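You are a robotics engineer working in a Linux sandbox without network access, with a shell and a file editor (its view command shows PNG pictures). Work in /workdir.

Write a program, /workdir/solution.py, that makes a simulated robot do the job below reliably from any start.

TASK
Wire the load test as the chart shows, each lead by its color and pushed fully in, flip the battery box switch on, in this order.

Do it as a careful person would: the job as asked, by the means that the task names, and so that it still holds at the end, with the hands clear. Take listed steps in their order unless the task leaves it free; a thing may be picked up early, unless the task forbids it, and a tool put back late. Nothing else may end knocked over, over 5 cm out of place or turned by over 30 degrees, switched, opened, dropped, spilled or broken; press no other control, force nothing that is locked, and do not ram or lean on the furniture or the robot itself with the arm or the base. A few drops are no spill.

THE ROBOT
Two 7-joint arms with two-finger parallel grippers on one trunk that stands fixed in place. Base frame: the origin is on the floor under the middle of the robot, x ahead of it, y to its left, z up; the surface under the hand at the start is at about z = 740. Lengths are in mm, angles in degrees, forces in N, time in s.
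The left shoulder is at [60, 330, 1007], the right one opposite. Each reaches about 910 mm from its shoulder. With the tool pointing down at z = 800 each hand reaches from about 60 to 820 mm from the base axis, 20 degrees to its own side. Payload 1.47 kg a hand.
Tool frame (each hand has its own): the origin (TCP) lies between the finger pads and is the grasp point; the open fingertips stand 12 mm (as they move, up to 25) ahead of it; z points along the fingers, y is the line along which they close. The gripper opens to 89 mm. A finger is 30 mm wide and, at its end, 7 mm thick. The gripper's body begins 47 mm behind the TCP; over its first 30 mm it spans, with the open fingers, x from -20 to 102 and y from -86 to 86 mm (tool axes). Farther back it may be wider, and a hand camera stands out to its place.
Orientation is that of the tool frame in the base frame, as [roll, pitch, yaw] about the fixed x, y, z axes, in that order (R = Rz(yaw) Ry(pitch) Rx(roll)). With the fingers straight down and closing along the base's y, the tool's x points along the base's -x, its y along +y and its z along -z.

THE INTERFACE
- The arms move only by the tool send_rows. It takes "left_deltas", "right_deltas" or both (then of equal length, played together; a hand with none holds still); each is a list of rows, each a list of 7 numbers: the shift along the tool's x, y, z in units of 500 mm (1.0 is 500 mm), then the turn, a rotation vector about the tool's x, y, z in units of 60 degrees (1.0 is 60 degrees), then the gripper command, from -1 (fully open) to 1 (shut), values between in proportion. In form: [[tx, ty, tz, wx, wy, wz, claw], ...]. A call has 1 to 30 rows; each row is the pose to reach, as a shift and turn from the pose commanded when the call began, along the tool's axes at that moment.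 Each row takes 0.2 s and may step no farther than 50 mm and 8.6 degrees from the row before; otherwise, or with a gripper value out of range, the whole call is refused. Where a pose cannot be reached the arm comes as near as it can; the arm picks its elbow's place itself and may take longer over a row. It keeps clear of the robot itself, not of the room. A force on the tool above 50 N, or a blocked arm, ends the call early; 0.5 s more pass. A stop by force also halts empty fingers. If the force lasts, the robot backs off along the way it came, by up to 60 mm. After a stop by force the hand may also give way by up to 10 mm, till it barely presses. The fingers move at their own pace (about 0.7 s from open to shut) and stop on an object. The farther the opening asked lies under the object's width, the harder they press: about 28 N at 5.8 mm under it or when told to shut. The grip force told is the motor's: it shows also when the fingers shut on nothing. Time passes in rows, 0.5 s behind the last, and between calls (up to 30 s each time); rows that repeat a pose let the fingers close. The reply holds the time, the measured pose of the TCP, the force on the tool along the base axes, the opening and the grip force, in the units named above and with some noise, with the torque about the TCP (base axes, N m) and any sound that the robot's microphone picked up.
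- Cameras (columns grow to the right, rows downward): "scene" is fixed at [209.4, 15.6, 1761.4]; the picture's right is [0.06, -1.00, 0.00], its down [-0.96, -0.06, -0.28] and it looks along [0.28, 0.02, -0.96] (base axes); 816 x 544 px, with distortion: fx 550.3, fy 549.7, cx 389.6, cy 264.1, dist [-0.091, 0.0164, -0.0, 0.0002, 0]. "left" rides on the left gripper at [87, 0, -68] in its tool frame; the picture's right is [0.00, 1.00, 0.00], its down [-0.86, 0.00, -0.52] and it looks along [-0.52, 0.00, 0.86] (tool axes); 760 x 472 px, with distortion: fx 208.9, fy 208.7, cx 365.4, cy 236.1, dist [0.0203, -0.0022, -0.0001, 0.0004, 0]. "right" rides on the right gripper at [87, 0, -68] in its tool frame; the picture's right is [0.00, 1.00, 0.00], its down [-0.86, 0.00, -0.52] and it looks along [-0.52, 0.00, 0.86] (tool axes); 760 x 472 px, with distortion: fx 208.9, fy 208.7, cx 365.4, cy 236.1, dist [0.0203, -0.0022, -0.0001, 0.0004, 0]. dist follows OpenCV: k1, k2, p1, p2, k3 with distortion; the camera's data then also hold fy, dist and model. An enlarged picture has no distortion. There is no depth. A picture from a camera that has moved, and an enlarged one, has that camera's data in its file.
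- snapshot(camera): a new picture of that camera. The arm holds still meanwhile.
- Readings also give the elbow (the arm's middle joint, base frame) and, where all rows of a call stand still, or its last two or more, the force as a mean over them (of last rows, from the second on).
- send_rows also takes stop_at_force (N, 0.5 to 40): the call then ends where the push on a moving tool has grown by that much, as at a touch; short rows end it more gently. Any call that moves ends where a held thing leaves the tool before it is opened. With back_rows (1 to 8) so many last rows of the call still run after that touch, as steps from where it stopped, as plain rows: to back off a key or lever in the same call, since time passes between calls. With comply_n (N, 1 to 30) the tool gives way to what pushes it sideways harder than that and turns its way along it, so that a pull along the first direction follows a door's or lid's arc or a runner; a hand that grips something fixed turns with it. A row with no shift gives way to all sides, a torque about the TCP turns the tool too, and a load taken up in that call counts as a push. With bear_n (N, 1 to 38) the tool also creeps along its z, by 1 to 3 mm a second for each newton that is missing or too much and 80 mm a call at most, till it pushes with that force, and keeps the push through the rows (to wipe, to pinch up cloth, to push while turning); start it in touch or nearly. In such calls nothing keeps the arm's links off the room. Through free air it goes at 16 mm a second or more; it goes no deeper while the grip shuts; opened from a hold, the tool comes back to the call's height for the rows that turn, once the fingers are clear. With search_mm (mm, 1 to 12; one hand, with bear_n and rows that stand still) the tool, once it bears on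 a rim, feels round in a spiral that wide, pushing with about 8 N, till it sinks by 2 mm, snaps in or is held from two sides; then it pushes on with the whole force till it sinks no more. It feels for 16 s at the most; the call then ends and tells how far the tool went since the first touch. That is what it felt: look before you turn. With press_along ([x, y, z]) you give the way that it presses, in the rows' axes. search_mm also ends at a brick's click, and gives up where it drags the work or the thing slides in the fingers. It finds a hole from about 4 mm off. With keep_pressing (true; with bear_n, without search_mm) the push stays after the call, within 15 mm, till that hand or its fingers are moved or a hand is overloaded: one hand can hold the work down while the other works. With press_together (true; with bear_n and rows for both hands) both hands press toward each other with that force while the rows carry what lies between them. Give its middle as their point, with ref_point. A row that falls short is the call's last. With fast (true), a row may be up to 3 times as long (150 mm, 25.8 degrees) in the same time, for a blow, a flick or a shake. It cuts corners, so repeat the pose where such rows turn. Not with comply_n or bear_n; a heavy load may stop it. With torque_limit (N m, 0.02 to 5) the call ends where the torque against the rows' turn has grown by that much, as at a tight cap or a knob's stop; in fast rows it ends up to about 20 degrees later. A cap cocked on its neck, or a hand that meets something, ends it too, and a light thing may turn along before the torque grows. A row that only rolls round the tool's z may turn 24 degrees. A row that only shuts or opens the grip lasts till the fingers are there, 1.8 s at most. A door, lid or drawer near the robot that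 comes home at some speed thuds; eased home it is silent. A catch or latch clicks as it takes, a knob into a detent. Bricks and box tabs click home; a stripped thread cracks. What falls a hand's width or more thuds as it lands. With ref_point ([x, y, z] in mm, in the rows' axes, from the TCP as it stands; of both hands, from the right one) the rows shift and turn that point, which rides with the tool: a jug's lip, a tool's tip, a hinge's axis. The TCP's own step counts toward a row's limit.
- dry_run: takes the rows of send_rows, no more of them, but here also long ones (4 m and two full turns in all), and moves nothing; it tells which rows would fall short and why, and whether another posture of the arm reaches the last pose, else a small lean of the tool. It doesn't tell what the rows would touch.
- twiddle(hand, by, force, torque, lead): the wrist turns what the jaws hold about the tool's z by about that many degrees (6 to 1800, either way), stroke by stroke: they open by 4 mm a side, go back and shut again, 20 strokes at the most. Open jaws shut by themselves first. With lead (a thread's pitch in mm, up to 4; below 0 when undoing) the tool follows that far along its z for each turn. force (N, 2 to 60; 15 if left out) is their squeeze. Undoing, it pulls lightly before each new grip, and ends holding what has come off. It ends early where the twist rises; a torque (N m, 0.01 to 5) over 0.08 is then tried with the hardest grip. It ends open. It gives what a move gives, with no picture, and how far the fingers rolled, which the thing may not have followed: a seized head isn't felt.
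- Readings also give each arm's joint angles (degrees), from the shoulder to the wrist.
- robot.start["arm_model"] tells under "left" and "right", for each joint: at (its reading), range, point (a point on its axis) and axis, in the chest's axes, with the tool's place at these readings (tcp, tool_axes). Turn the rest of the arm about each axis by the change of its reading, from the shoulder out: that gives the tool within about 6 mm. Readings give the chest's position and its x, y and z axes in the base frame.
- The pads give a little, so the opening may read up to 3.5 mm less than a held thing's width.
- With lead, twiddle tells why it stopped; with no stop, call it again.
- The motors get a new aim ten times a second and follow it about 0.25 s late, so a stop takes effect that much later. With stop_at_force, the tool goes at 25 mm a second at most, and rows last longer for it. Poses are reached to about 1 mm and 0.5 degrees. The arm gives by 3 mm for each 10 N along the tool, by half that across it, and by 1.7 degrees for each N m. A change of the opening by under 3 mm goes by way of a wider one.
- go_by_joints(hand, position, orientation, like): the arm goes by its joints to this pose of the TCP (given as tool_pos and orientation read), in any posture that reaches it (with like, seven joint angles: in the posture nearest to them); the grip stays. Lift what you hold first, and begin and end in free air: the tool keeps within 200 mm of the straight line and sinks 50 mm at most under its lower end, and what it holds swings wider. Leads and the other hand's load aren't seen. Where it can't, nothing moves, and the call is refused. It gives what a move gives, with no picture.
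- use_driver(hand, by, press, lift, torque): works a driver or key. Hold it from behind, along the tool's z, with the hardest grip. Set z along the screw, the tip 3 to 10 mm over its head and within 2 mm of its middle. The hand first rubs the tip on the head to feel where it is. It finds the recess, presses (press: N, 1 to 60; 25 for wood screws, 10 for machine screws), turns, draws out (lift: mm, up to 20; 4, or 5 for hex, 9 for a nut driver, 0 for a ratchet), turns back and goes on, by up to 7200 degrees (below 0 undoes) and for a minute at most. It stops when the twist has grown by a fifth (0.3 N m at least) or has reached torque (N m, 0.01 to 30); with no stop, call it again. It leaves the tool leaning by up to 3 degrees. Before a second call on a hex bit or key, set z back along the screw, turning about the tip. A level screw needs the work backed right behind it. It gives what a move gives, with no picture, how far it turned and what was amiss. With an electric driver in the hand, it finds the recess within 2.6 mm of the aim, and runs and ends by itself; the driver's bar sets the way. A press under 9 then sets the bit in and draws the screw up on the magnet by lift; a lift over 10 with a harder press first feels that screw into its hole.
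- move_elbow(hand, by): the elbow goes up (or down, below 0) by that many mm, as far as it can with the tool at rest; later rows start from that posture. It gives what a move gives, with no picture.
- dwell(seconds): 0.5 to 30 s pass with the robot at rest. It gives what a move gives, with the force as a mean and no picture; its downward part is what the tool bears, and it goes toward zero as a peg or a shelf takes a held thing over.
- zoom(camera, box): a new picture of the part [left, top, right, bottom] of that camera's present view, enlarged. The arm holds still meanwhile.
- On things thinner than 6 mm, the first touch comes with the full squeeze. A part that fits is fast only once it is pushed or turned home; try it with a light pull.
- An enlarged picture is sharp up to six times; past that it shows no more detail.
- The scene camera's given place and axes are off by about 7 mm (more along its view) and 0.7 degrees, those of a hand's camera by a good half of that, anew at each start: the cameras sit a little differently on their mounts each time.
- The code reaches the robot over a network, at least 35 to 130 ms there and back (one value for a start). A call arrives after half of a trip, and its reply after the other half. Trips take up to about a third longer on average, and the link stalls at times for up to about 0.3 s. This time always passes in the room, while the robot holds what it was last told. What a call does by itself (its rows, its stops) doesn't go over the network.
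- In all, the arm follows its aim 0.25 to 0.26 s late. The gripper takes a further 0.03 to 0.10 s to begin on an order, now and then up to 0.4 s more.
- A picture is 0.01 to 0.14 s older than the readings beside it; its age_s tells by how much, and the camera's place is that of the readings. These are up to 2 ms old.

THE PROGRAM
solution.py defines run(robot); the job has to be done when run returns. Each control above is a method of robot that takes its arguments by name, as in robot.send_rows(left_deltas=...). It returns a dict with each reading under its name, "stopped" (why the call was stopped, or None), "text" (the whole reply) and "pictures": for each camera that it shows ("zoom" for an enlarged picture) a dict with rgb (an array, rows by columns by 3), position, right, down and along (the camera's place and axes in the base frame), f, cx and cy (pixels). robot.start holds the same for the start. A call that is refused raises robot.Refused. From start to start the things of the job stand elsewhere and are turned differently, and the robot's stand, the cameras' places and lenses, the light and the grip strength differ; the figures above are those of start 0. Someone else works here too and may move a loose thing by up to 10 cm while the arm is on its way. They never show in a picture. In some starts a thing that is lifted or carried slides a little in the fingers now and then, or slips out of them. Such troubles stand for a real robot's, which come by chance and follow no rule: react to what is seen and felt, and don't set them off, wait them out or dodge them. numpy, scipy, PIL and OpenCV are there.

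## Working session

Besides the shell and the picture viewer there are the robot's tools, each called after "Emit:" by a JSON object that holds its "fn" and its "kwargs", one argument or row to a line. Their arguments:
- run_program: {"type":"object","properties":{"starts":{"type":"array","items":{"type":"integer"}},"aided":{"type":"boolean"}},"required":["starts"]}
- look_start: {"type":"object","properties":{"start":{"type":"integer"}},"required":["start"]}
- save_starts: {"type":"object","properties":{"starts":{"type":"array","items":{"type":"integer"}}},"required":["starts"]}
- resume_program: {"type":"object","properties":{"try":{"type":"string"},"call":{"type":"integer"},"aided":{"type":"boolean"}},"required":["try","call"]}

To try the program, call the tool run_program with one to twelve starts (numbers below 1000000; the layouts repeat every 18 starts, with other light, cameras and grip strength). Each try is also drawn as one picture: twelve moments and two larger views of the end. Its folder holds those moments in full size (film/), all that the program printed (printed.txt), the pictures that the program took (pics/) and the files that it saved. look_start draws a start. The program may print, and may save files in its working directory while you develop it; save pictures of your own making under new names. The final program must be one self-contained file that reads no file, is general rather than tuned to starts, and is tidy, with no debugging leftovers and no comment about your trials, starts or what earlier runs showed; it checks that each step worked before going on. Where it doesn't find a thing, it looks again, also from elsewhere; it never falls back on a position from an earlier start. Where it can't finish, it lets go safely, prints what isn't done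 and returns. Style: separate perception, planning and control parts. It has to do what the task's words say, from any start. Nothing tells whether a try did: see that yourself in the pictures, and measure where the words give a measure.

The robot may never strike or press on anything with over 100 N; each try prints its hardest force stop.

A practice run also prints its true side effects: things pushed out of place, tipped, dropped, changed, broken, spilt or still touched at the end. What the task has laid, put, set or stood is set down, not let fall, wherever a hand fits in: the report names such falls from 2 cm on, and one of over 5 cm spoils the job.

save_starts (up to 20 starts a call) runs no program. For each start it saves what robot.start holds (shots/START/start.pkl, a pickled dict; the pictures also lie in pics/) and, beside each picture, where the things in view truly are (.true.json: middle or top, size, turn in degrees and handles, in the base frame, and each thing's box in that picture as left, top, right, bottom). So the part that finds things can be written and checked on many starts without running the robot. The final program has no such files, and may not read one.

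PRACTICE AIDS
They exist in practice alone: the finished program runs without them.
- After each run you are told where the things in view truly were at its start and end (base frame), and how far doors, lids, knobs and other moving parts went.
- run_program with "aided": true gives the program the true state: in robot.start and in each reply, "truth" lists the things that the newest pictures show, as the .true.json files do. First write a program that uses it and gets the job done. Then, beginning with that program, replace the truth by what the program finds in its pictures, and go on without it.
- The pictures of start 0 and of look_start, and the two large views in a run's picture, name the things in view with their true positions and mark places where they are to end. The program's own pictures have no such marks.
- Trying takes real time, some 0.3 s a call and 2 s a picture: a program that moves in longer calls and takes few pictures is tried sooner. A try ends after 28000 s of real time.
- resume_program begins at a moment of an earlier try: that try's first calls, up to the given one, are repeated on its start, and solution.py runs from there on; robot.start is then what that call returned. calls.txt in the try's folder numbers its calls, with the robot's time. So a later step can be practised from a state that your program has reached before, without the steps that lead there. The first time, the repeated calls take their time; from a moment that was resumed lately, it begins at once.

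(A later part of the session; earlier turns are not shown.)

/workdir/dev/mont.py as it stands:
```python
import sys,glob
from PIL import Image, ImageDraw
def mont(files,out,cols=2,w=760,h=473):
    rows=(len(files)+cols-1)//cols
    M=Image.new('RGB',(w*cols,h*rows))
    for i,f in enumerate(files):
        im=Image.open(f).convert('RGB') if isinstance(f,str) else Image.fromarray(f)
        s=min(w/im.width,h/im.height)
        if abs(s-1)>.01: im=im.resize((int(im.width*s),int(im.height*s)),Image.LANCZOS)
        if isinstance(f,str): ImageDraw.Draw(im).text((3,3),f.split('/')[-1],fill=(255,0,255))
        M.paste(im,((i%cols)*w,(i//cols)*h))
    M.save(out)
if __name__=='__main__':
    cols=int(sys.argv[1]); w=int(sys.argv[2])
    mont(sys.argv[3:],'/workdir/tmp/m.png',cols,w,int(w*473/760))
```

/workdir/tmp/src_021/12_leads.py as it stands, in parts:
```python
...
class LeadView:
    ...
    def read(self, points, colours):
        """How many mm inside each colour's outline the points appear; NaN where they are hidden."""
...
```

Emit:
{"fn": "run_program", "kwargs": {
  "starts": [183582,304201,45848,741225,545458,235355,846060,160261,890450,786447,425746,952967]
}}

```text
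start 183582: the program ran to its end; ended at 863 s after 523 calls; force stops 0; side effects: none; picture: runs/022_start183582/film.png
truly, at the start (base frame, mm): black banana lead middle [394.0, 176.0, 742.0]; black rig plug middle [507.0, 169.0, 745.0], turned 73.0 degrees; black rig plug middle [492.0, 119.0, 745.0], turned 73.0 degrees; red banana lead middle [407.0, 72.0, 742.0]; red rig plug middle [519.0, 46.0, 745.0], turned 64.0 degrees; red rig plug middle [495.0, -1.0, 745.0], turned 64.0 degrees; yellow banana lead middle [430.0, 274.0, 742.0]; yellow rig plug middle [541.0, 300.0, 745.0], turned 90.0 degrees; yellow rig plug middle [541.0, 248.0, 745.0], turned 90.0 degrees; orange banana lead middle [444.0, -211.0, 742.0]; orange rig plug middle [552.0, -174.0, 745.0], turned 96.0 degrees; orange rig plug middle [557.0, -226.0, 745.0], turned 96.0 degrees; blue banana lead middle [378.0, -36.0, 742.0]; blue rig plug middle [490.0, -56.0, 745.0], turned 66.0 degrees; blue rig plug middle [469.0, -104.0, 745.0], turned 66.0 degrees; battery box switch middle [624.0, 231.0, 827.0], turned to -12.0 degrees (shut -12.0, open 12.0)
truly, at the end (base frame, mm): black banana lead middle [500.0, 107.0, 761.0]; black rig plug middle [587.0, 212.0, 782.0], turned 87.0 degrees; black rig plug middle [602.0, 2.0, 782.0], turned 90.0 degrees; red banana lead middle [490.0, 182.0, 762.0]; red rig plug middle [589.0, 252.0, 782.0], turned 87.0 degrees; red rig plug middle [601.0, 120.0, 782.0], turned 89.0 degrees; yellow banana lead middle [509.0, 14.0, 765.0]; yellow rig plug middle [602.0, -38.0, 782.0], turned 90.0 degrees; yellow rig plug middle [601.0, 80.0, 782.0], turned 89.0 degrees; orange banana lead middle [497.0, -152.0, 763.0]; orange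 rig plug middle [602.0, -78.0, 782.0], turned 90.0 degrees; orange rig plug middle [600.0, -198.0, 782.0], turned 90.0 degrees; blue banana lead middle [495.0, -171.0, 763.0]; blue rig plug middle [602.0, -118.0, 782.0], turned 90.0 degrees; blue rig plug middle [600.0, -238.0, 782.0], turned 90.0 degrees; battery box switch middle [624.0, 230.0, 827.0], turned to 12.0 degrees (shut -12.0, open 12.0)
truly, parts that move: battery box switch turns from -12 (shut) to 12 (open) degrees: -12 at the start, -12 to 12 on the way, 12 at the end
Done: all ten plugs are in, and the switch is on.

start 304201: the program ran to its end; ended at 861 s after 493 calls; force stops 0; side effects: none; picture: runs/022_start304201/film.png
truly, at the start (base frame, mm): black banana lead middle [420.0, 9.0, 742.0]; black rig plug middle [533.0, 20.0, 745.0], turned 82.0 degrees; black rig plug middle [526.0, -31.0, 745.0], turned 82.0 degrees; red banana lead middle [487.0, -111.0, 742.0]; red rig plug middle [599.0, -93.0, 745.0], turned 86.0 degrees; red rig plug middle [596.0, -145.0, 745.0], turned 86.0 degrees; yellow banana lead middle [464.0, 162.0, 742.0]; yellow rig plug middle [578.0, 167.0, 745.0], turned 80.0 degrees; yellow rig plug middle [569.0, 116.0, 745.0], turned 80.0 degrees; orange banana lead middle [426.0, -363.0, 742.0]; orange rig plug middle [521.0, -304.0, 745.0], turned 113.0 degrees; orange rig plug middle [541.0, -351.0, 745.0], turned 113.0 degrees; blue banana lead middle [474.0, -226.0, 742.0]; blue rig plug middle [588.0, -211.0, 745.0], turned 84.0 degrees; blue rig plug middle [583.0, -262.0, 745.0], turned 84.0 degrees; battery box switch middle [671.0, 127.0, 827.0], turned to -12.0 degrees (shut -12.0, open 12.0)
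truly, at the end (base frame, mm): black banana lead middle [547.0, 1.0, 761.0]; black rig plug middle [636.0, 105.0, 782.0], turned 92.0 degrees; black rig plug middle [650.0, -99.0, 782.0], turned 88.0 degrees; red banana lead middle [539.0, 89.0, 764.0]; red rig plug middle [630.0, 20.0, 782.0], turned 85.0 degrees; red rig plug middle [634.0, 145.0, 782.0], turned 92.0 degrees; yellow banana lead middle [546.0, -87.0, 763.0]; yellow rig plug middle [649.0, -139.0, 782.0], turned 88.0 degrees; yellow rig plug middle [627.0, -20.0, 782.0], turned 85.0 degrees; orange banana lead middle [535.0, -228.0, 763.0]; orange rig plug middle [648.0, -179.0, 782.0], turned 88.0 degrees; orange rig plug middle [634.0, -299.0, 782.0], turned 90.0 degrees; blue banana lead middle [534.0, -274.0, 762.0]; blue rig plug middle [646.0, -219.0, 782.0], turned 88.0 degrees; blue rig plug middle [634.0, -339.0, 782.0], turned 89.0 degrees; battery box switch middle [671.0, 126.0, 827.0], turned to 12.0 degrees (shut -12.0, open 12.0)
truly, parts that move: battery box switch turns from -12 (shut) to 12 (open) degrees: -12 at the start, -12 to 12 on the way, 12 at the end
Done: all ten plugs are in, and the switch is on.

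start 45848: the program ran to its end; ended at 1071 s after 610 calls; force stops 0; side effects: none; picture: runs/022_start45848/film.png
truly, at the start (base frame, mm): black banana lead middle [452.0, 154.0, 742.0]; black rig plug middle [566.0, 154.0, 745.0], turned 77.0 degrees; black rig plug middle [554.0, 104.0, 745.0], turned 77.0 degrees; red banana lead middle [488.0, -23.0, 744.0]; red rig plug middle [587.0, 37.0, 745.0], turned 109.0 degrees; red rig plug middle [601.0, -13.0, 745.0], turned 107.0 degrees; yellow banana lead middle [485.0, 236.0, 742.0]; yellow rig plug middle [595.0, 265.0, 745.0], turned 92.0 degrees; yellow rig plug middle [597.0, 213.0, 745.0], turned 92.0 degrees; orange banana lead middle [415.0, -191.0, 742.0]; orange rig plug middle [529.0, -186.0, 745.0], turned 79.0 degrees; orange rig plug middle [519.0, -237.0, 745.0], turned 79.0 degrees; blue banana lead middle [448.0, -95.0, 743.0]; blue rig plug middle [560.0, -93.0, 745.0], turned 78.0 degrees; blue rig plug middle [554.0, -137.0, 745.0], turned 79.0 degrees; battery box switch middle [677.0, 241.0, 827.0], turned to -12.0 degrees (shut -12.0, open 12.0)
truly, at the end (base frame, mm): black banana lead middle [553.0, 107.0, 760.0]; black rig plug middle [643.0, 217.0, 782.0], turned 96.0 degrees; black rig plug middle [652.0, 3.0, 782.0], turned 90.0 degrees; red banana lead middle [557.0, 193.0, 766.0]; red rig plug middle [651.0, 121.0, 782.0], turned 87.0 degrees; red rig plug middle [639.0, 257.0, 782.0], turned 96.0 degrees; yellow banana lead middle [558.0, 16.0, 764.0]; yellow rig plug middle [652.0, -37.0, 782.0], turned 90.0 degrees; yellow rig plug middle [648.0, 81.0, 782.0], turned 87.0 degrees; orange banana lead middle [540.0, -131.0, 762.0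]; orange rig plug middle [652.0, -78.0, 782.0], turned 90.0 degrees; orange rig plug middle [641.0, -196.0, 782.0], turned 83.0 degrees; blue banana lead middle [538.0, -168.0, 764.0]; blue rig plug middle [652.0, -117.0, 782.0], turned 90.0 degrees; blue rig plug middle [637.0, -236.0, 782.0], turned 82.0 degrees; battery box switch middle [677.0, 240.0, 827.0], turned to 12.0 degrees (shut -12.0, open 12.0)
truly, parts that move: battery box switch turns from -12 (shut) to 12 (open) degrees: -12 at the start, -12 to 12 on the way, 12 at the end
Done: all ten plugs are in, and the switch is on.

start 741225: the program ran to its end; ended at 1063 s after 635 calls; force stops 0; side effects: none; picture: runs/022_start741225/film.png
truly, at the start (base frame, mm): black banana lead middle [300.0, 117.0, 742.0]; black rig plug middle [411.0, 141.0, 745.0], turned 89.0 degrees; black rig plug middle [410.0, 89.0, 745.0], turned 89.0 degrees; red banana lead middle [332.0, -26.0, 746.0]; red rig plug middle [436.0, 16.0, 745.0], turned 100.0 degrees; red rig plug middle [445.0, -35.0, 745.0], turned 99.0 degrees; yellow banana lead middle [299.0, 200.0, 742.0]; yellow rig plug middle [381.0, 279.0, 745.0], turned 121.0 degrees; yellow rig plug middle [408.0, 234.0, 745.0], turned 121.0 degrees; orange banana lead middle [266.0, -132.0, 742.0]; orange rig plug middle [375.0, -165.0, 745.0], turned 60.0 degrees; orange rig plug middle [349.0, -210.0, 745.0], turned 60.0 degrees; blue banana lead middle [260.0, -38.0, 742.0]; blue rig plug middle [373.0, -54.0, 745.0], turned 69.0 degrees; blue rig plug middle [354.0, -102.0, 745.0], turned 69.0 degrees; battery box switch middle [508.0, 234.0, 827.0], turned to -12.0 degrees (shut -12.0, open 12.0)
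truly, at the end (base frame, mm): black banana lead middle [393.0, 95.0, 762.0]; black rig plug middle [477.0, 207.0, 782.0], turned 102.0 degrees; black rig plug middle [502.0, 2.0, 782.0], turned 90.0 degrees; red banana lead middle [363.0, 175.0, 764.0]; red rig plug middle [469.0, 246.0, 782.0], turned 102.0 degrees; red rig plug middle [468.0, 121.0, 782.0], turned 92.0 degrees; yellow banana lead middle [394.0, 7.0, 763.0]; yellow rig plug middle [502.0, -38.0, 782.0], turned 90.0 degrees; yellow rig plug middle [470.0, 81.0, 782.0], turned 92.0 degrees; orange banana lead middle [379.0, -124.0, 763.0]; orange rig plug middle [502.0, -78.0, 782.0], turned 90.0 degrees; orange rig plug middle [466.0, -196.0, 782.0], turned 90.0 degrees; blue banana lead middle [379.0, -163.0, 762.0]; blue rig plug middle [502.0, -118.0, 782.0], turned 90.0 degrees; blue rig plug middle [466.0, -236.0, 782.0], turned 90.0 degrees; battery box switch middle [508.0, 233.0, 827.0], turned to 12.0 degrees (shut -12.0, open 12.0)
truly, parts that move: battery box switch turns from -12 (shut) to 12 (open) degrees: -12 at the start, -12 to 12 on the way, 12 at the end
wiring: the right hand was stopped: stopped in row 2 (right hand): the force on the tool changed by as much as was asked; the commanded pose now lies on the row's line, as far along as the tool got
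Done: all ten plugs are in, and the switch is on.

start 545458: the program ran to its end; ended at 837 s after 497 calls; force stops 0; side effects: none; picture: runs/022_start545458/film.png
truly, at the start (base frame, mm): black banana lead middle [369.0, 96.0, 742.0]; black rig plug middle [483.0, 97.0, 745.0], turned 77.0 degrees; black rig plug middle [471.0, 46.0, 745.0], turned 77.0 degrees; red banana lead middle [402.0, -45.0, 742.0]; red rig plug middle [507.0, 0.0, 745.0], turned 100.0 degrees; red rig plug middle [516.0, -52.0, 745.0], turned 100.0 degrees; yellow banana lead middle [385.0, 208.0, 742.0]; yellow rig plug middle [499.0, 209.0, 745.0], turned 78.0 degrees; yellow rig plug middle [488.0, 159.0, 745.0], turned 78.0 degrees; orange banana lead middle [377.0, -302.0, 742.0]; orange rig plug middle [481.0, -257.0, 745.0], turned 100.0 degrees; orange rig plug middle [490.0, -308.0, 745.0], turned 100.0 degrees; blue banana lead middle [426.0, -189.0, 742.0]; blue rig plug middle [510.0, -111.0, 745.0], turned 120.0 degrees; blue rig plug middle [535.0, -157.0, 745.0], turned 120.0 degrees; battery box switch middle [623.0, 178.0, 827.0], turned to -12.0 degrees (shut -12.0, open 12.0)
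truly, at the end (base frame, mm): black banana lead middle [499.0, 51.0, 760.0]; black rig plug middle [587.0, 156.0, 782.0], turned 91.0 degrees; black rig plug middle [602.0, -48.0, 782.0], turned 90.0 degrees; red banana lead middle [507.0, 143.0, 767.0]; red rig plug middle [599.0, 71.0, 782.0], turned 92.0 degrees; red rig plug middle [586.0, 196.0, 782.0], turned 91.0 degrees; yellow banana lead middle [508.0, -34.0, 764.0]; yellow rig plug middle [602.0, -88.0, 782.0], turned 90.0 degrees; yellow rig plug middle [600.0, 31.0, 782.0], turned 92.0 degrees; orange banana lead middle [495.0, -188.0, 762.0]; orange rig plug middle [602.0, -128.0, 782.0], turned 90.0 degrees; orange rig plug middle [601.0, -253.0, 782.0], turned 88.0 degrees; blue banana lead middle [494.0, -227.0, 762.0]; blue rig plug middle [602.0, -168.0, 782.0], turned 90.0 degrees; blue rig plug middle [598.0, -293.0, 782.0], turned 87.0 degrees; battery box switch middle [623.0, 177.0, 827.0], turned to 12.0 degrees (shut -12.0, open 12.0)
truly, parts that move: battery box switch turns from -12 (shut) to 12 (open) degrees: -12 at the start, -12 to 12 on the way, 12 at the end
Done: all ten plugs are in, and the switch is on.

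start 235355: the program ran to its end; ended at 960 s after 545 calls; force stops 0; side effects: none; picture: runs/022_start235355/film.png
truly, at the start (base frame, mm): black banana lead middle [329.0, 194.0, 743.0]; black rig plug middle [428.0, 234.0, 746.0], turned 93.0 degrees; black rig plug middle [447.0, 191.0, 745.0], turned 101.0 degrees; red banana lead middle [400.0, 82.0, 742.0]; red rig plug middle [496.0, 124.0, 745.0], turned 115.0 degrees; red rig plug middle [518.0, 76.0, 745.0], turned 115.0 degrees; yellow banana lead middle [343.0, 257.0, 743.0]; yellow rig plug middle [428.0, 335.0, 745.0], turned 122.0 degrees; yellow rig plug middle [450.0, 289.0, 745.0], turned 121.0 degrees; orange banana lead middle [336.0, -128.0, 742.0]; orange rig plug middle [439.0, -79.0, 745.0], turned 103.0 degrees; orange rig plug middle [451.0, -129.0, 745.0], turned 103.0 degrees; blue banana lead middle [316.0, 34.0, 742.0]; blue rig plug middle [430.0, 26.0, 745.0], turned 73.0 degrees; blue rig plug middle [414.0, -23.0, 745.0], turned 73.0 degrees; battery box switch middle [571.0, 323.0, 827.0], turned to -12.0 degrees (shut -12.0, open 12.0)
truly, at the end (base frame, mm): black banana lead middle [447.0, 199.0, 761.0]; black rig plug middle [535.0, 302.0, 782.0], turned 91.0 degrees; black rig plug middle [552.0, 102.0, 782.0], turned 90.0 degrees; red banana lead middle [468.0, 310.0, 771.0]; red rig plug middle [551.0, 216.0, 782.0], turned 91.0 degrees; red rig plug middle [535.0, 342.0, 782.0], turned 91.0 degrees; yellow banana lead middle [445.0, 117.0, 762.0]; yellow rig plug middle [551.0, 176.0, 782.0], turned 91.0 degrees; yellow rig plug middle [552.0, 62.0, 782.0], turned 90.0 degrees; orange banana lead middle [438.0, -34.0, 762.0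]; orange rig plug middle [552.0, 22.0, 782.0], turned 90.0 degrees; orange rig plug middle [537.0, -99.0, 782.0], turned 89.0 degrees; blue banana lead middle [438.0, -74.0, 764.0]; blue rig plug middle [552.0, -18.0, 782.0], turned 90.0 degrees; blue rig plug middle [537.0, -139.0, 782.0], turned 89.0 degrees; battery box switch middle [571.0, 322.0, 827.0], turned to 12.0 degrees (shut -12.0, open 12.0)
truly, parts that move: battery box switch turns from -12 (shut) to 12 (open) degrees: -12 at the start, -12 to 12 on the way, 12 at the end
Done: all ten plugs are in, and the switch is on.

start 846060: the program ran to its end; ended at 955 s after 545 calls; force stops 0; side effects: none; picture: runs/022_start846060/film.png
truly, at the start (base frame, mm): black banana lead middle [360.0, 134.0, 742.0]; black rig plug middle [473.0, 127.0, 745.0], turned 78.0 degrees; black rig plug middle [460.0, 81.0, 745.0], turned 75.0 degrees; red banana lead middle [347.0, 8.0, 742.0]; red rig plug middle [460.0, 26.0, 745.0], turned 86.0 degrees; red rig plug middle [456.0, -26.0, 745.0], turned 86.0 degrees; yellow banana lead middle [358.0, 182.0, 744.0]; yellow rig plug middle [441.0, 257.0, 745.0], turned 122.0 degrees; yellow rig plug middle [467.0, 215.0, 745.0], turned 119.0 degrees; orange banana lead middle [343.0, -252.0, 742.0]; orange rig plug middle [446.0, -203.0, 745.0], turned 102.0 degrees; orange rig plug middle [457.0, -254.0, 745.0], turned 102.0 degrees; blue banana lead middle [329.0, -114.0, 742.0]; blue rig plug middle [443.0, -105.0, 745.0], turned 81.0 degrees; blue rig plug middle [435.0, -156.0, 745.0], turned 81.0 degrees; battery box switch middle [548.0, 228.0, 827.0], turned to -12.0 degrees (shut -12.0, open 12.0)
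truly, at the end (base frame, mm): black banana lead middle [438.0, 100.0, 763.0]; black rig plug middle [512.0, 209.0, 782.0], turned 89.0 degrees; black rig plug middle [552.0, 1.0, 782.0], turned 90.0 degrees; red banana lead middle [428.0, 174.0, 762.0]; red rig plug middle [513.0, 249.0, 782.0], turned 89.0 degrees; red rig plug middle [552.0, 118.0, 782.0], turned 90.0 degrees; yellow banana lead middle [524.0, -7.0, 761.0]; yellow rig plug middle [552.0, -39.0, 782.0], turned -90.0 degrees; yellow rig plug middle [552.0, 78.0, 782.0], turned -90.0 degrees; orange banana lead middle [442.0, -147.0, 762.0]; orange rig plug middle [552.0, -79.0, 782.0], turned 90.0 degrees; orange rig plug middle [544.0, -204.0, 782.0], turned 96.0 degrees; blue banana lead middle [444.0, -184.0, 763.0]; blue rig plug middle [551.0, -118.0, 782.0], turned 90.0 degrees; blue rig plug middle [548.0, -244.0, 782.0], turned 96.0 degrees; battery box switch middle [548.0, 227.0, 827.0], turned to 12.0 degrees (shut -12.0, open 12.0)
truly, parts that move: battery box switch turns from -12 (shut) to 12 (open) degrees: -12 at the start, -12 to 12 on the way, 12 at the end
Done: all ten plugs are in, and the switch is on.

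start 160261: the program ran to its end; ended at 861 s after 495 calls; force stops 0; side effects: none; picture: runs/022_start160261/film.png
truly, at the start (base frame, mm): black banana lead middle [299.0, 212.0, 742.0]; black rig plug middle [410.0, 185.0, 745.0], turned 63.0 degrees; black rig plug middle [386.0, 139.0, 745.0], turned 63.0 degrees; red banana lead middle [325.0, 93.0, 742.0]; red rig plug middle [438.0, 78.0, 745.0], turned 69.0 degrees; red rig plug middle [419.0, 29.0, 745.0], turned 69.0 degrees; yellow banana lead middle [276.0, 304.0, 742.0]; yellow rig plug middle [390.0, 313.0, 745.0], turned 81.0 degrees; yellow rig plug middle [382.0, 262.0, 745.0], turned 81.0 degrees; orange banana lead middle [316.0, -200.0, 742.0]; orange rig plug middle [422.0, -158.0, 745.0], turned 98.0 degrees; orange rig plug middle [430.0, -209.0, 745.0], turned 98.0 degrees; blue banana lead middle [291.0, -102.0, 742.0]; blue rig plug middle [385.0, -36.0, 745.0], turned 112.0 degrees; blue rig plug middle [404.0, -84.0, 745.0], turned 112.0 degrees; battery box switch middle [499.0, 280.0, 827.0], turned to -12.0 degrees (shut -12.0, open 12.0)
truly, at the end (base frame, mm): black banana lead middle [380.0, 140.0, 760.0]; black rig plug middle [466.0, 254.0, 782.0], turned 98.0 degrees; black rig plug middle [482.0, 44.0, 782.0], turned 98.0 degrees; red banana lead middle [376.0, 221.0, 762.0]; red rig plug middle [461.0, 294.0, 782.0], turned 98.0 degrees; red rig plug middle [501.0, 169.0, 782.0], turned 90.0 degrees; yellow banana lead middle [405.0, 61.0, 768.0]; yellow rig plug middle [488.0, 5.0, 782.0], turned 98.0 degrees; yellow rig plug middle [501.0, 129.0, 782.0], turned 89.0 degrees; orange banana lead middle [386.0, -88.0, 763.0];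 orange rig plug middle [494.0, -35.0, 782.0], turned 98.0 degrees; orange rig plug middle [494.0, -146.0, 782.0], turned 80.0 degrees; blue banana lead middle [386.0, -122.0, 762.0]; blue rig plug middle [498.0, -75.0, 782.0], turned 98.0 degrees; blue rig plug middle [487.0, -185.0, 782.0], turned 79.0 degrees; battery box switch middle [499.0, 279.0, 827.0], turned to 12.0 degrees (shut -12.0, open 12.0)
truly, parts that move: battery box switch turns from -12 (shut) to 12 (open) degrees: -12 at the start, -12 to 12 on the way, 12 at the end
Done: all ten plugs are in, and the switch is on.

start 890450: the program ran to its end; ended at 1075 s after 597 calls; force stops 0; side effects: none; picture: runs/022_start890450/film.png
truly, at the start (base frame, mm): black banana lead middle [500.0, 101.0, 742.0]; black rig plug middle [614.0, 89.0, 745.0], turned 71.0 degrees; black rig plug middle [597.0, 40.0, 745.0], turned 71.0 degrees; red banana lead middle [498.0, -11.0, 742.0]; red rig plug middle [612.0, -5.0, 745.0], turned 80.0 degrees; red rig plug middle [603.0, -56.0, 745.0], turned 80.0 degrees; yellow banana lead middle [480.0, 211.0, 742.0]; yellow rig plug middle [590.0, 241.0, 745.0], turned 92.0 degrees; yellow rig plug middle [592.0, 189.0, 745.0], turned 92.0 degrees; orange banana lead middle [426.0, -296.0, 743.0]; orange rig plug middle [502.0, -211.0, 746.0], turned 127.0 degrees; orange rig plug middle [532.0, -253.0, 745.0], turned 125.0 degrees; blue banana lead middle [505.0, -202.0, 742.0]; blue rig plug middle [605.0, -148.0, 745.0], turned 105.0 degrees; blue rig plug middle [619.0, -198.0, 745.0], turned 105.0 degrees; battery box switch middle [727.0, 173.0, 827.0], turned to -12.0 degrees (shut -12.0, open 12.0)
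truly, at the end (base frame, mm): black banana lead middle [597.0, 53.0, 761.0]; black rig plug middle [692.0, 151.0, 782.0], turned 93.0 degrees; black rig plug middle [699.0, -46.0, 782.0], turned 86.0 degrees; red banana lead middle [589.0, 123.0, 762.0]; red rig plug middle [690.0, 191.0, 782.0], turned 93.0 degrees; red rig plug middle [702.0, 67.0, 782.0], turned 90.0 degrees; yellow banana lead middle [607.0, -34.0, 765.0]; yellow rig plug middle [696.0, -86.0, 782.0], turned 85.0 degrees; yellow rig plug middle [702.0, 27.0, 782.0], turned 90.0 degrees; orange banana lead middle [587.0, -184.0, 762.0]; orange rig plug middle [693.0, -126.0, 782.0], turned 85.0 degrees; orange rig plug middle [694.0, -247.0, 782.0], turned 89.0 degrees; blue banana lead middle [585.0, -226.0, 762.0]; blue rig plug middle [690.0, -166.0, 782.0], turned 85.0 degrees; blue rig plug middle [693.0, -286.0, 782.0], turned 88.0 degrees; battery box switch middle [727.0, 172.0, 827.0], turned to 12.0 degrees (shut -12.0, open 12.0)
truly, parts that move: battery box switch turns from -12 (shut) to 12 (open) degrees: -12 at the start, -12 to 12 on the way, 12 at the end
Done: all ten plugs are in, and the switch is on.

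start 786447: the program ran to its end; ended at 949 s after 541 calls; force stops 0; side effects: none; picture: runs/022_start786447/film.png
truly, at the start (base frame, mm): black banana lead middle [498.0, 121.0, 742.0]; black rig plug middle [601.0, 171.0, 745.0], turned 102.0 degrees; black rig plug middle [612.0, 120.0, 745.0], turned 102.0 degrees; red banana lead middle [525.0, 5.0, 742.0]; red rig plug middle [629.0, 53.0, 745.0], turned 102.0 degrees; red rig plug middle [639.0, 2.0, 745.0], turned 102.0 degrees; yellow banana lead middle [456.0, 242.0, 742.0]; yellow rig plug middle [569.0, 257.0, 745.0], turned 85.0 degrees; yellow rig plug middle [564.0, 205.0, 745.0], turned 85.0 degrees; orange banana lead middle [418.0, -121.0, 743.0]; orange rig plug middle [529.0, -160.0, 746.0], turned 59.0 degrees; orange rig plug middle [491.0, -205.0, 746.0], turned 57.0 degrees; blue banana lead middle [516.0, -157.0, 742.0]; blue rig plug middle [620.0, -109.0, 745.0], turned 101.0 degrees; blue rig plug middle [630.0, -160.0, 745.0], turned 101.0 degrees; battery box switch middle [715.0, 231.0, 827.0], turned to -12.0 degrees (shut -12.0, open 12.0)
truly, at the end (base frame, mm): black banana lead middle [597.0, 108.0, 759.0]; black rig plug middle [677.0, 214.0, 782.0], turned 84.0 degrees; black rig plug middle [702.0, 3.0, 782.0], turned 90.0 degrees; red banana lead middle [608.0, 201.0, 772.0]; red rig plug middle [702.0, 118.0, 782.0], turned 90.0 degrees; red rig plug middle [681.0, 254.0, 782.0], turned 84.0 degrees; yellow banana lead middle [609.0, 15.0, 764.0]; yellow rig plug middle [702.0, -37.0, 782.0], turned 90.0 degrees; yellow rig plug middle [702.0, 78.0, 782.0], turned 90.0 degrees; orange banana lead middle [588.0, -135.0, 762.0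]; orange rig plug middle [702.0, -78.0, 782.0], turned 90.0 degrees; orange rig plug middle [684.0, -204.0, 782.0], turned 94.0 degrees; blue banana lead middle [589.0, -179.0, 763.0]; blue rig plug middle [702.0, -117.0, 782.0], turned 90.0 degrees; blue rig plug middle [687.0, -244.0, 782.0], turned 94.0 degrees; battery box switch middle [715.0, 230.0, 827.0], turned to 12.0 degrees (shut -12.0, open 12.0)
truly, parts that move: battery box switch turns from -12 (shut) to 12 (open) degrees: -12 at the start, -12 to 12 on the way, 12 at the end
Done: all ten plugs are in, and the switch is on.

start 425746: the program ran to its end; ended at 1090 s after 632 calls; force stops 0; side effects: none; picture: runs/022_start425746/film.png
truly, at the start (base frame, mm): black banana lead middle [394.0, 187.0, 743.0]; black rig plug middle [489.0, 260.0, 745.0], turned 117.0 degrees; black rig plug middle [499.0, 209.0, 745.0], turned 120.0 degrees; red banana lead middle [370.0, 119.0, 745.0]; red rig plug middle [482.0, 146.0, 745.0], turned 91.0 degrees; red rig plug middle [481.0, 94.0, 745.0], turned 89.0 degrees; yellow banana lead middle [410.0, 362.0, 742.0]; yellow rig plug middle [524.0, 368.0, 745.0], turned 80.0 degrees; yellow rig plug middle [515.0, 317.0, 745.0], turned 80.0 degrees; orange banana lead middle [426.0, -89.0, 742.0]; orange rig plug middle [540.0, -83.0, 745.0], turned 80.0 degrees; orange rig plug middle [531.0, -134.0, 745.0], turned 80.0 degrees; blue banana lead middle [337.0, 59.0, 742.0]; blue rig plug middle [451.0, 60.0, 745.0], turned 77.0 degrees; blue rig plug middle [440.0, 10.0, 745.0], turned 77.0 degrees; battery box switch middle [603.0, 331.0, 827.0], turned to -12.0 degrees (shut -12.0, open 12.0)
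truly, at the end (base frame, mm): black banana lead middle [490.0, 197.0, 761.0]; black rig plug middle [569.0, 307.0, 782.0], turned 95.0 degrees; black rig plug middle [602.0, 102.0, 782.0], turned 90.0 degrees; red banana lead middle [471.0, 270.0, 762.0]; red rig plug middle [565.0, 347.0, 782.0], turned 96.0 degrees; red rig plug middle [588.0, 215.0, 782.0], turned 93.0 degrees; yellow banana lead middle [501.0, 108.0, 763.0]; yellow rig plug middle [602.0, 62.0, 782.0], turned 90.0 degrees; yellow rig plug middle [590.0, 175.0, 782.0], turned 93.0 degrees; orange banana lead middle [491.0, -31.0, 762.0]; orange rig plug middle [602.0, 22.0, 782.0], turned 90.0 degrees; orange rig plug middle [594.0, -93.0, 782.0], turned 88.0 degrees; blue banana lead middle [490.0, -72.0, 763.0]; blue rig plug middle [602.0, -18.0, 782.0], turned 90.0 degrees; blue rig plug middle [592.0, -133.0, 782.0], turned 88.0 degrees; battery box switch middle [603.0, 330.0, 827.0], turned to 12.0 degrees (shut -12.0, open 12.0)
truly, parts that move: battery box switch turns from -12 (shut) to 12 (open) degrees: -12 at the start, -12 to 12 on the way, 12 at the end
Done: all ten plugs are in, and the switch is on.

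start 952967: the program ran to its end; ended at 868 s after 527 calls; force stops 0; side effects: none; picture: runs/022_start952967/film.png
truly, at the start (base frame, mm): black banana lead middle [463.0, 212.0, 743.0]; black rig plug middle [572.0, 202.0, 745.0], turned 73.0 degrees; black rig plug middle [565.0, 156.0, 745.0], turned 70.0 degrees; red banana lead middle [418.0, 59.0, 742.0]; red rig plug middle [532.0, 72.0, 745.0], turned 84.0 degrees; red rig plug middle [526.0, 21.0, 745.0], turned 84.0 degrees; yellow banana lead middle [444.0, 279.0, 742.0]; yellow rig plug middle [555.0, 308.0, 745.0], turned 92.0 degrees; yellow rig plug middle [555.0, 263.0, 745.0], turned 96.0 degrees; orange banana lead middle [335.0, -102.0, 740.0]; orange rig plug middle [434.0, -127.0, 745.0], turned 62.0 degrees; orange rig plug middle [441.0, -158.0, 745.0], turned 66.0 degrees; blue banana lead middle [435.0, -64.0, 742.0]; blue rig plug middle [548.0, -44.0, 745.0], turned 87.0 degrees; blue rig plug middle [544.0, -95.0, 745.0], turned 87.0 degrees; battery box switch middle [662.0, 287.0, 827.0], turned to -12.0 degrees (shut -12.0, open 12.0)
truly, at the end (base frame, mm): black banana lead middle [545.0, 148.0, 760.0]; black rig plug middle [630.0, 260.0, 782.0], turned 100.0 degrees; black rig plug middle [652.0, 52.0, 782.0], turned 90.0 degrees; red banana lead middle [542.0, 233.0, 765.0]; red rig plug middle [641.0, 169.0, 782.0], turned 90.0 degrees; red rig plug middle [624.0, 300.0, 782.0], turned 100.0 degrees; yellow banana lead middle [555.0, 60.0, 764.0]; yellow rig plug middle [652.0, 12.0, 782.0], turned 90.0 degrees; yellow rig plug middle [641.0, 129.0, 782.0], turned 90.0 degrees; orange banana lead middle [544.0, -87.0, 763.0];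 orange rig plug middle [652.0, -28.0, 782.0], turned 90.0 degrees; orange rig plug middle [651.0, -145.0, 782.0], turned 88.0 degrees; blue banana lead middle [544.0, -123.0, 762.0]; blue rig plug middle [652.0, -68.0, 782.0], turned 90.0 degrees; blue rig plug middle [649.0, -185.0, 782.0], turned 88.0 degrees; battery box switch middle [663.0, 286.0, 827.0], turned to 12.0 degrees (shut -12.0, open 12.0)
truly, parts that move: battery box switch turns from -12 (shut) to 12 (open) degrees: -12 at the start, -12 to 12 on the way, 12 at the end
Done: all ten plugs are in, and the switch is on.
```

```bash
cd /workdir && ls runs/022_start846060/pics | grep png | tail -8 && python - <<'EOF'
exec(open('/workdir/dev/lib.py').read())
F=sorted(glob.glob('/workdir/runs/022_start846060/pics/*.png'))[-5:]
mont([cv2.imread(f)[...,::-1].copy() for f in F],'/workdir/tmp/m.png',3,600,373)
EOF
```

```text
571_zoom.png
573_zoom.png
575_zoom.png
579_zoom.png
581_zoom.png
584_zoom.png
586_zoom.png
589_zoom.png
```

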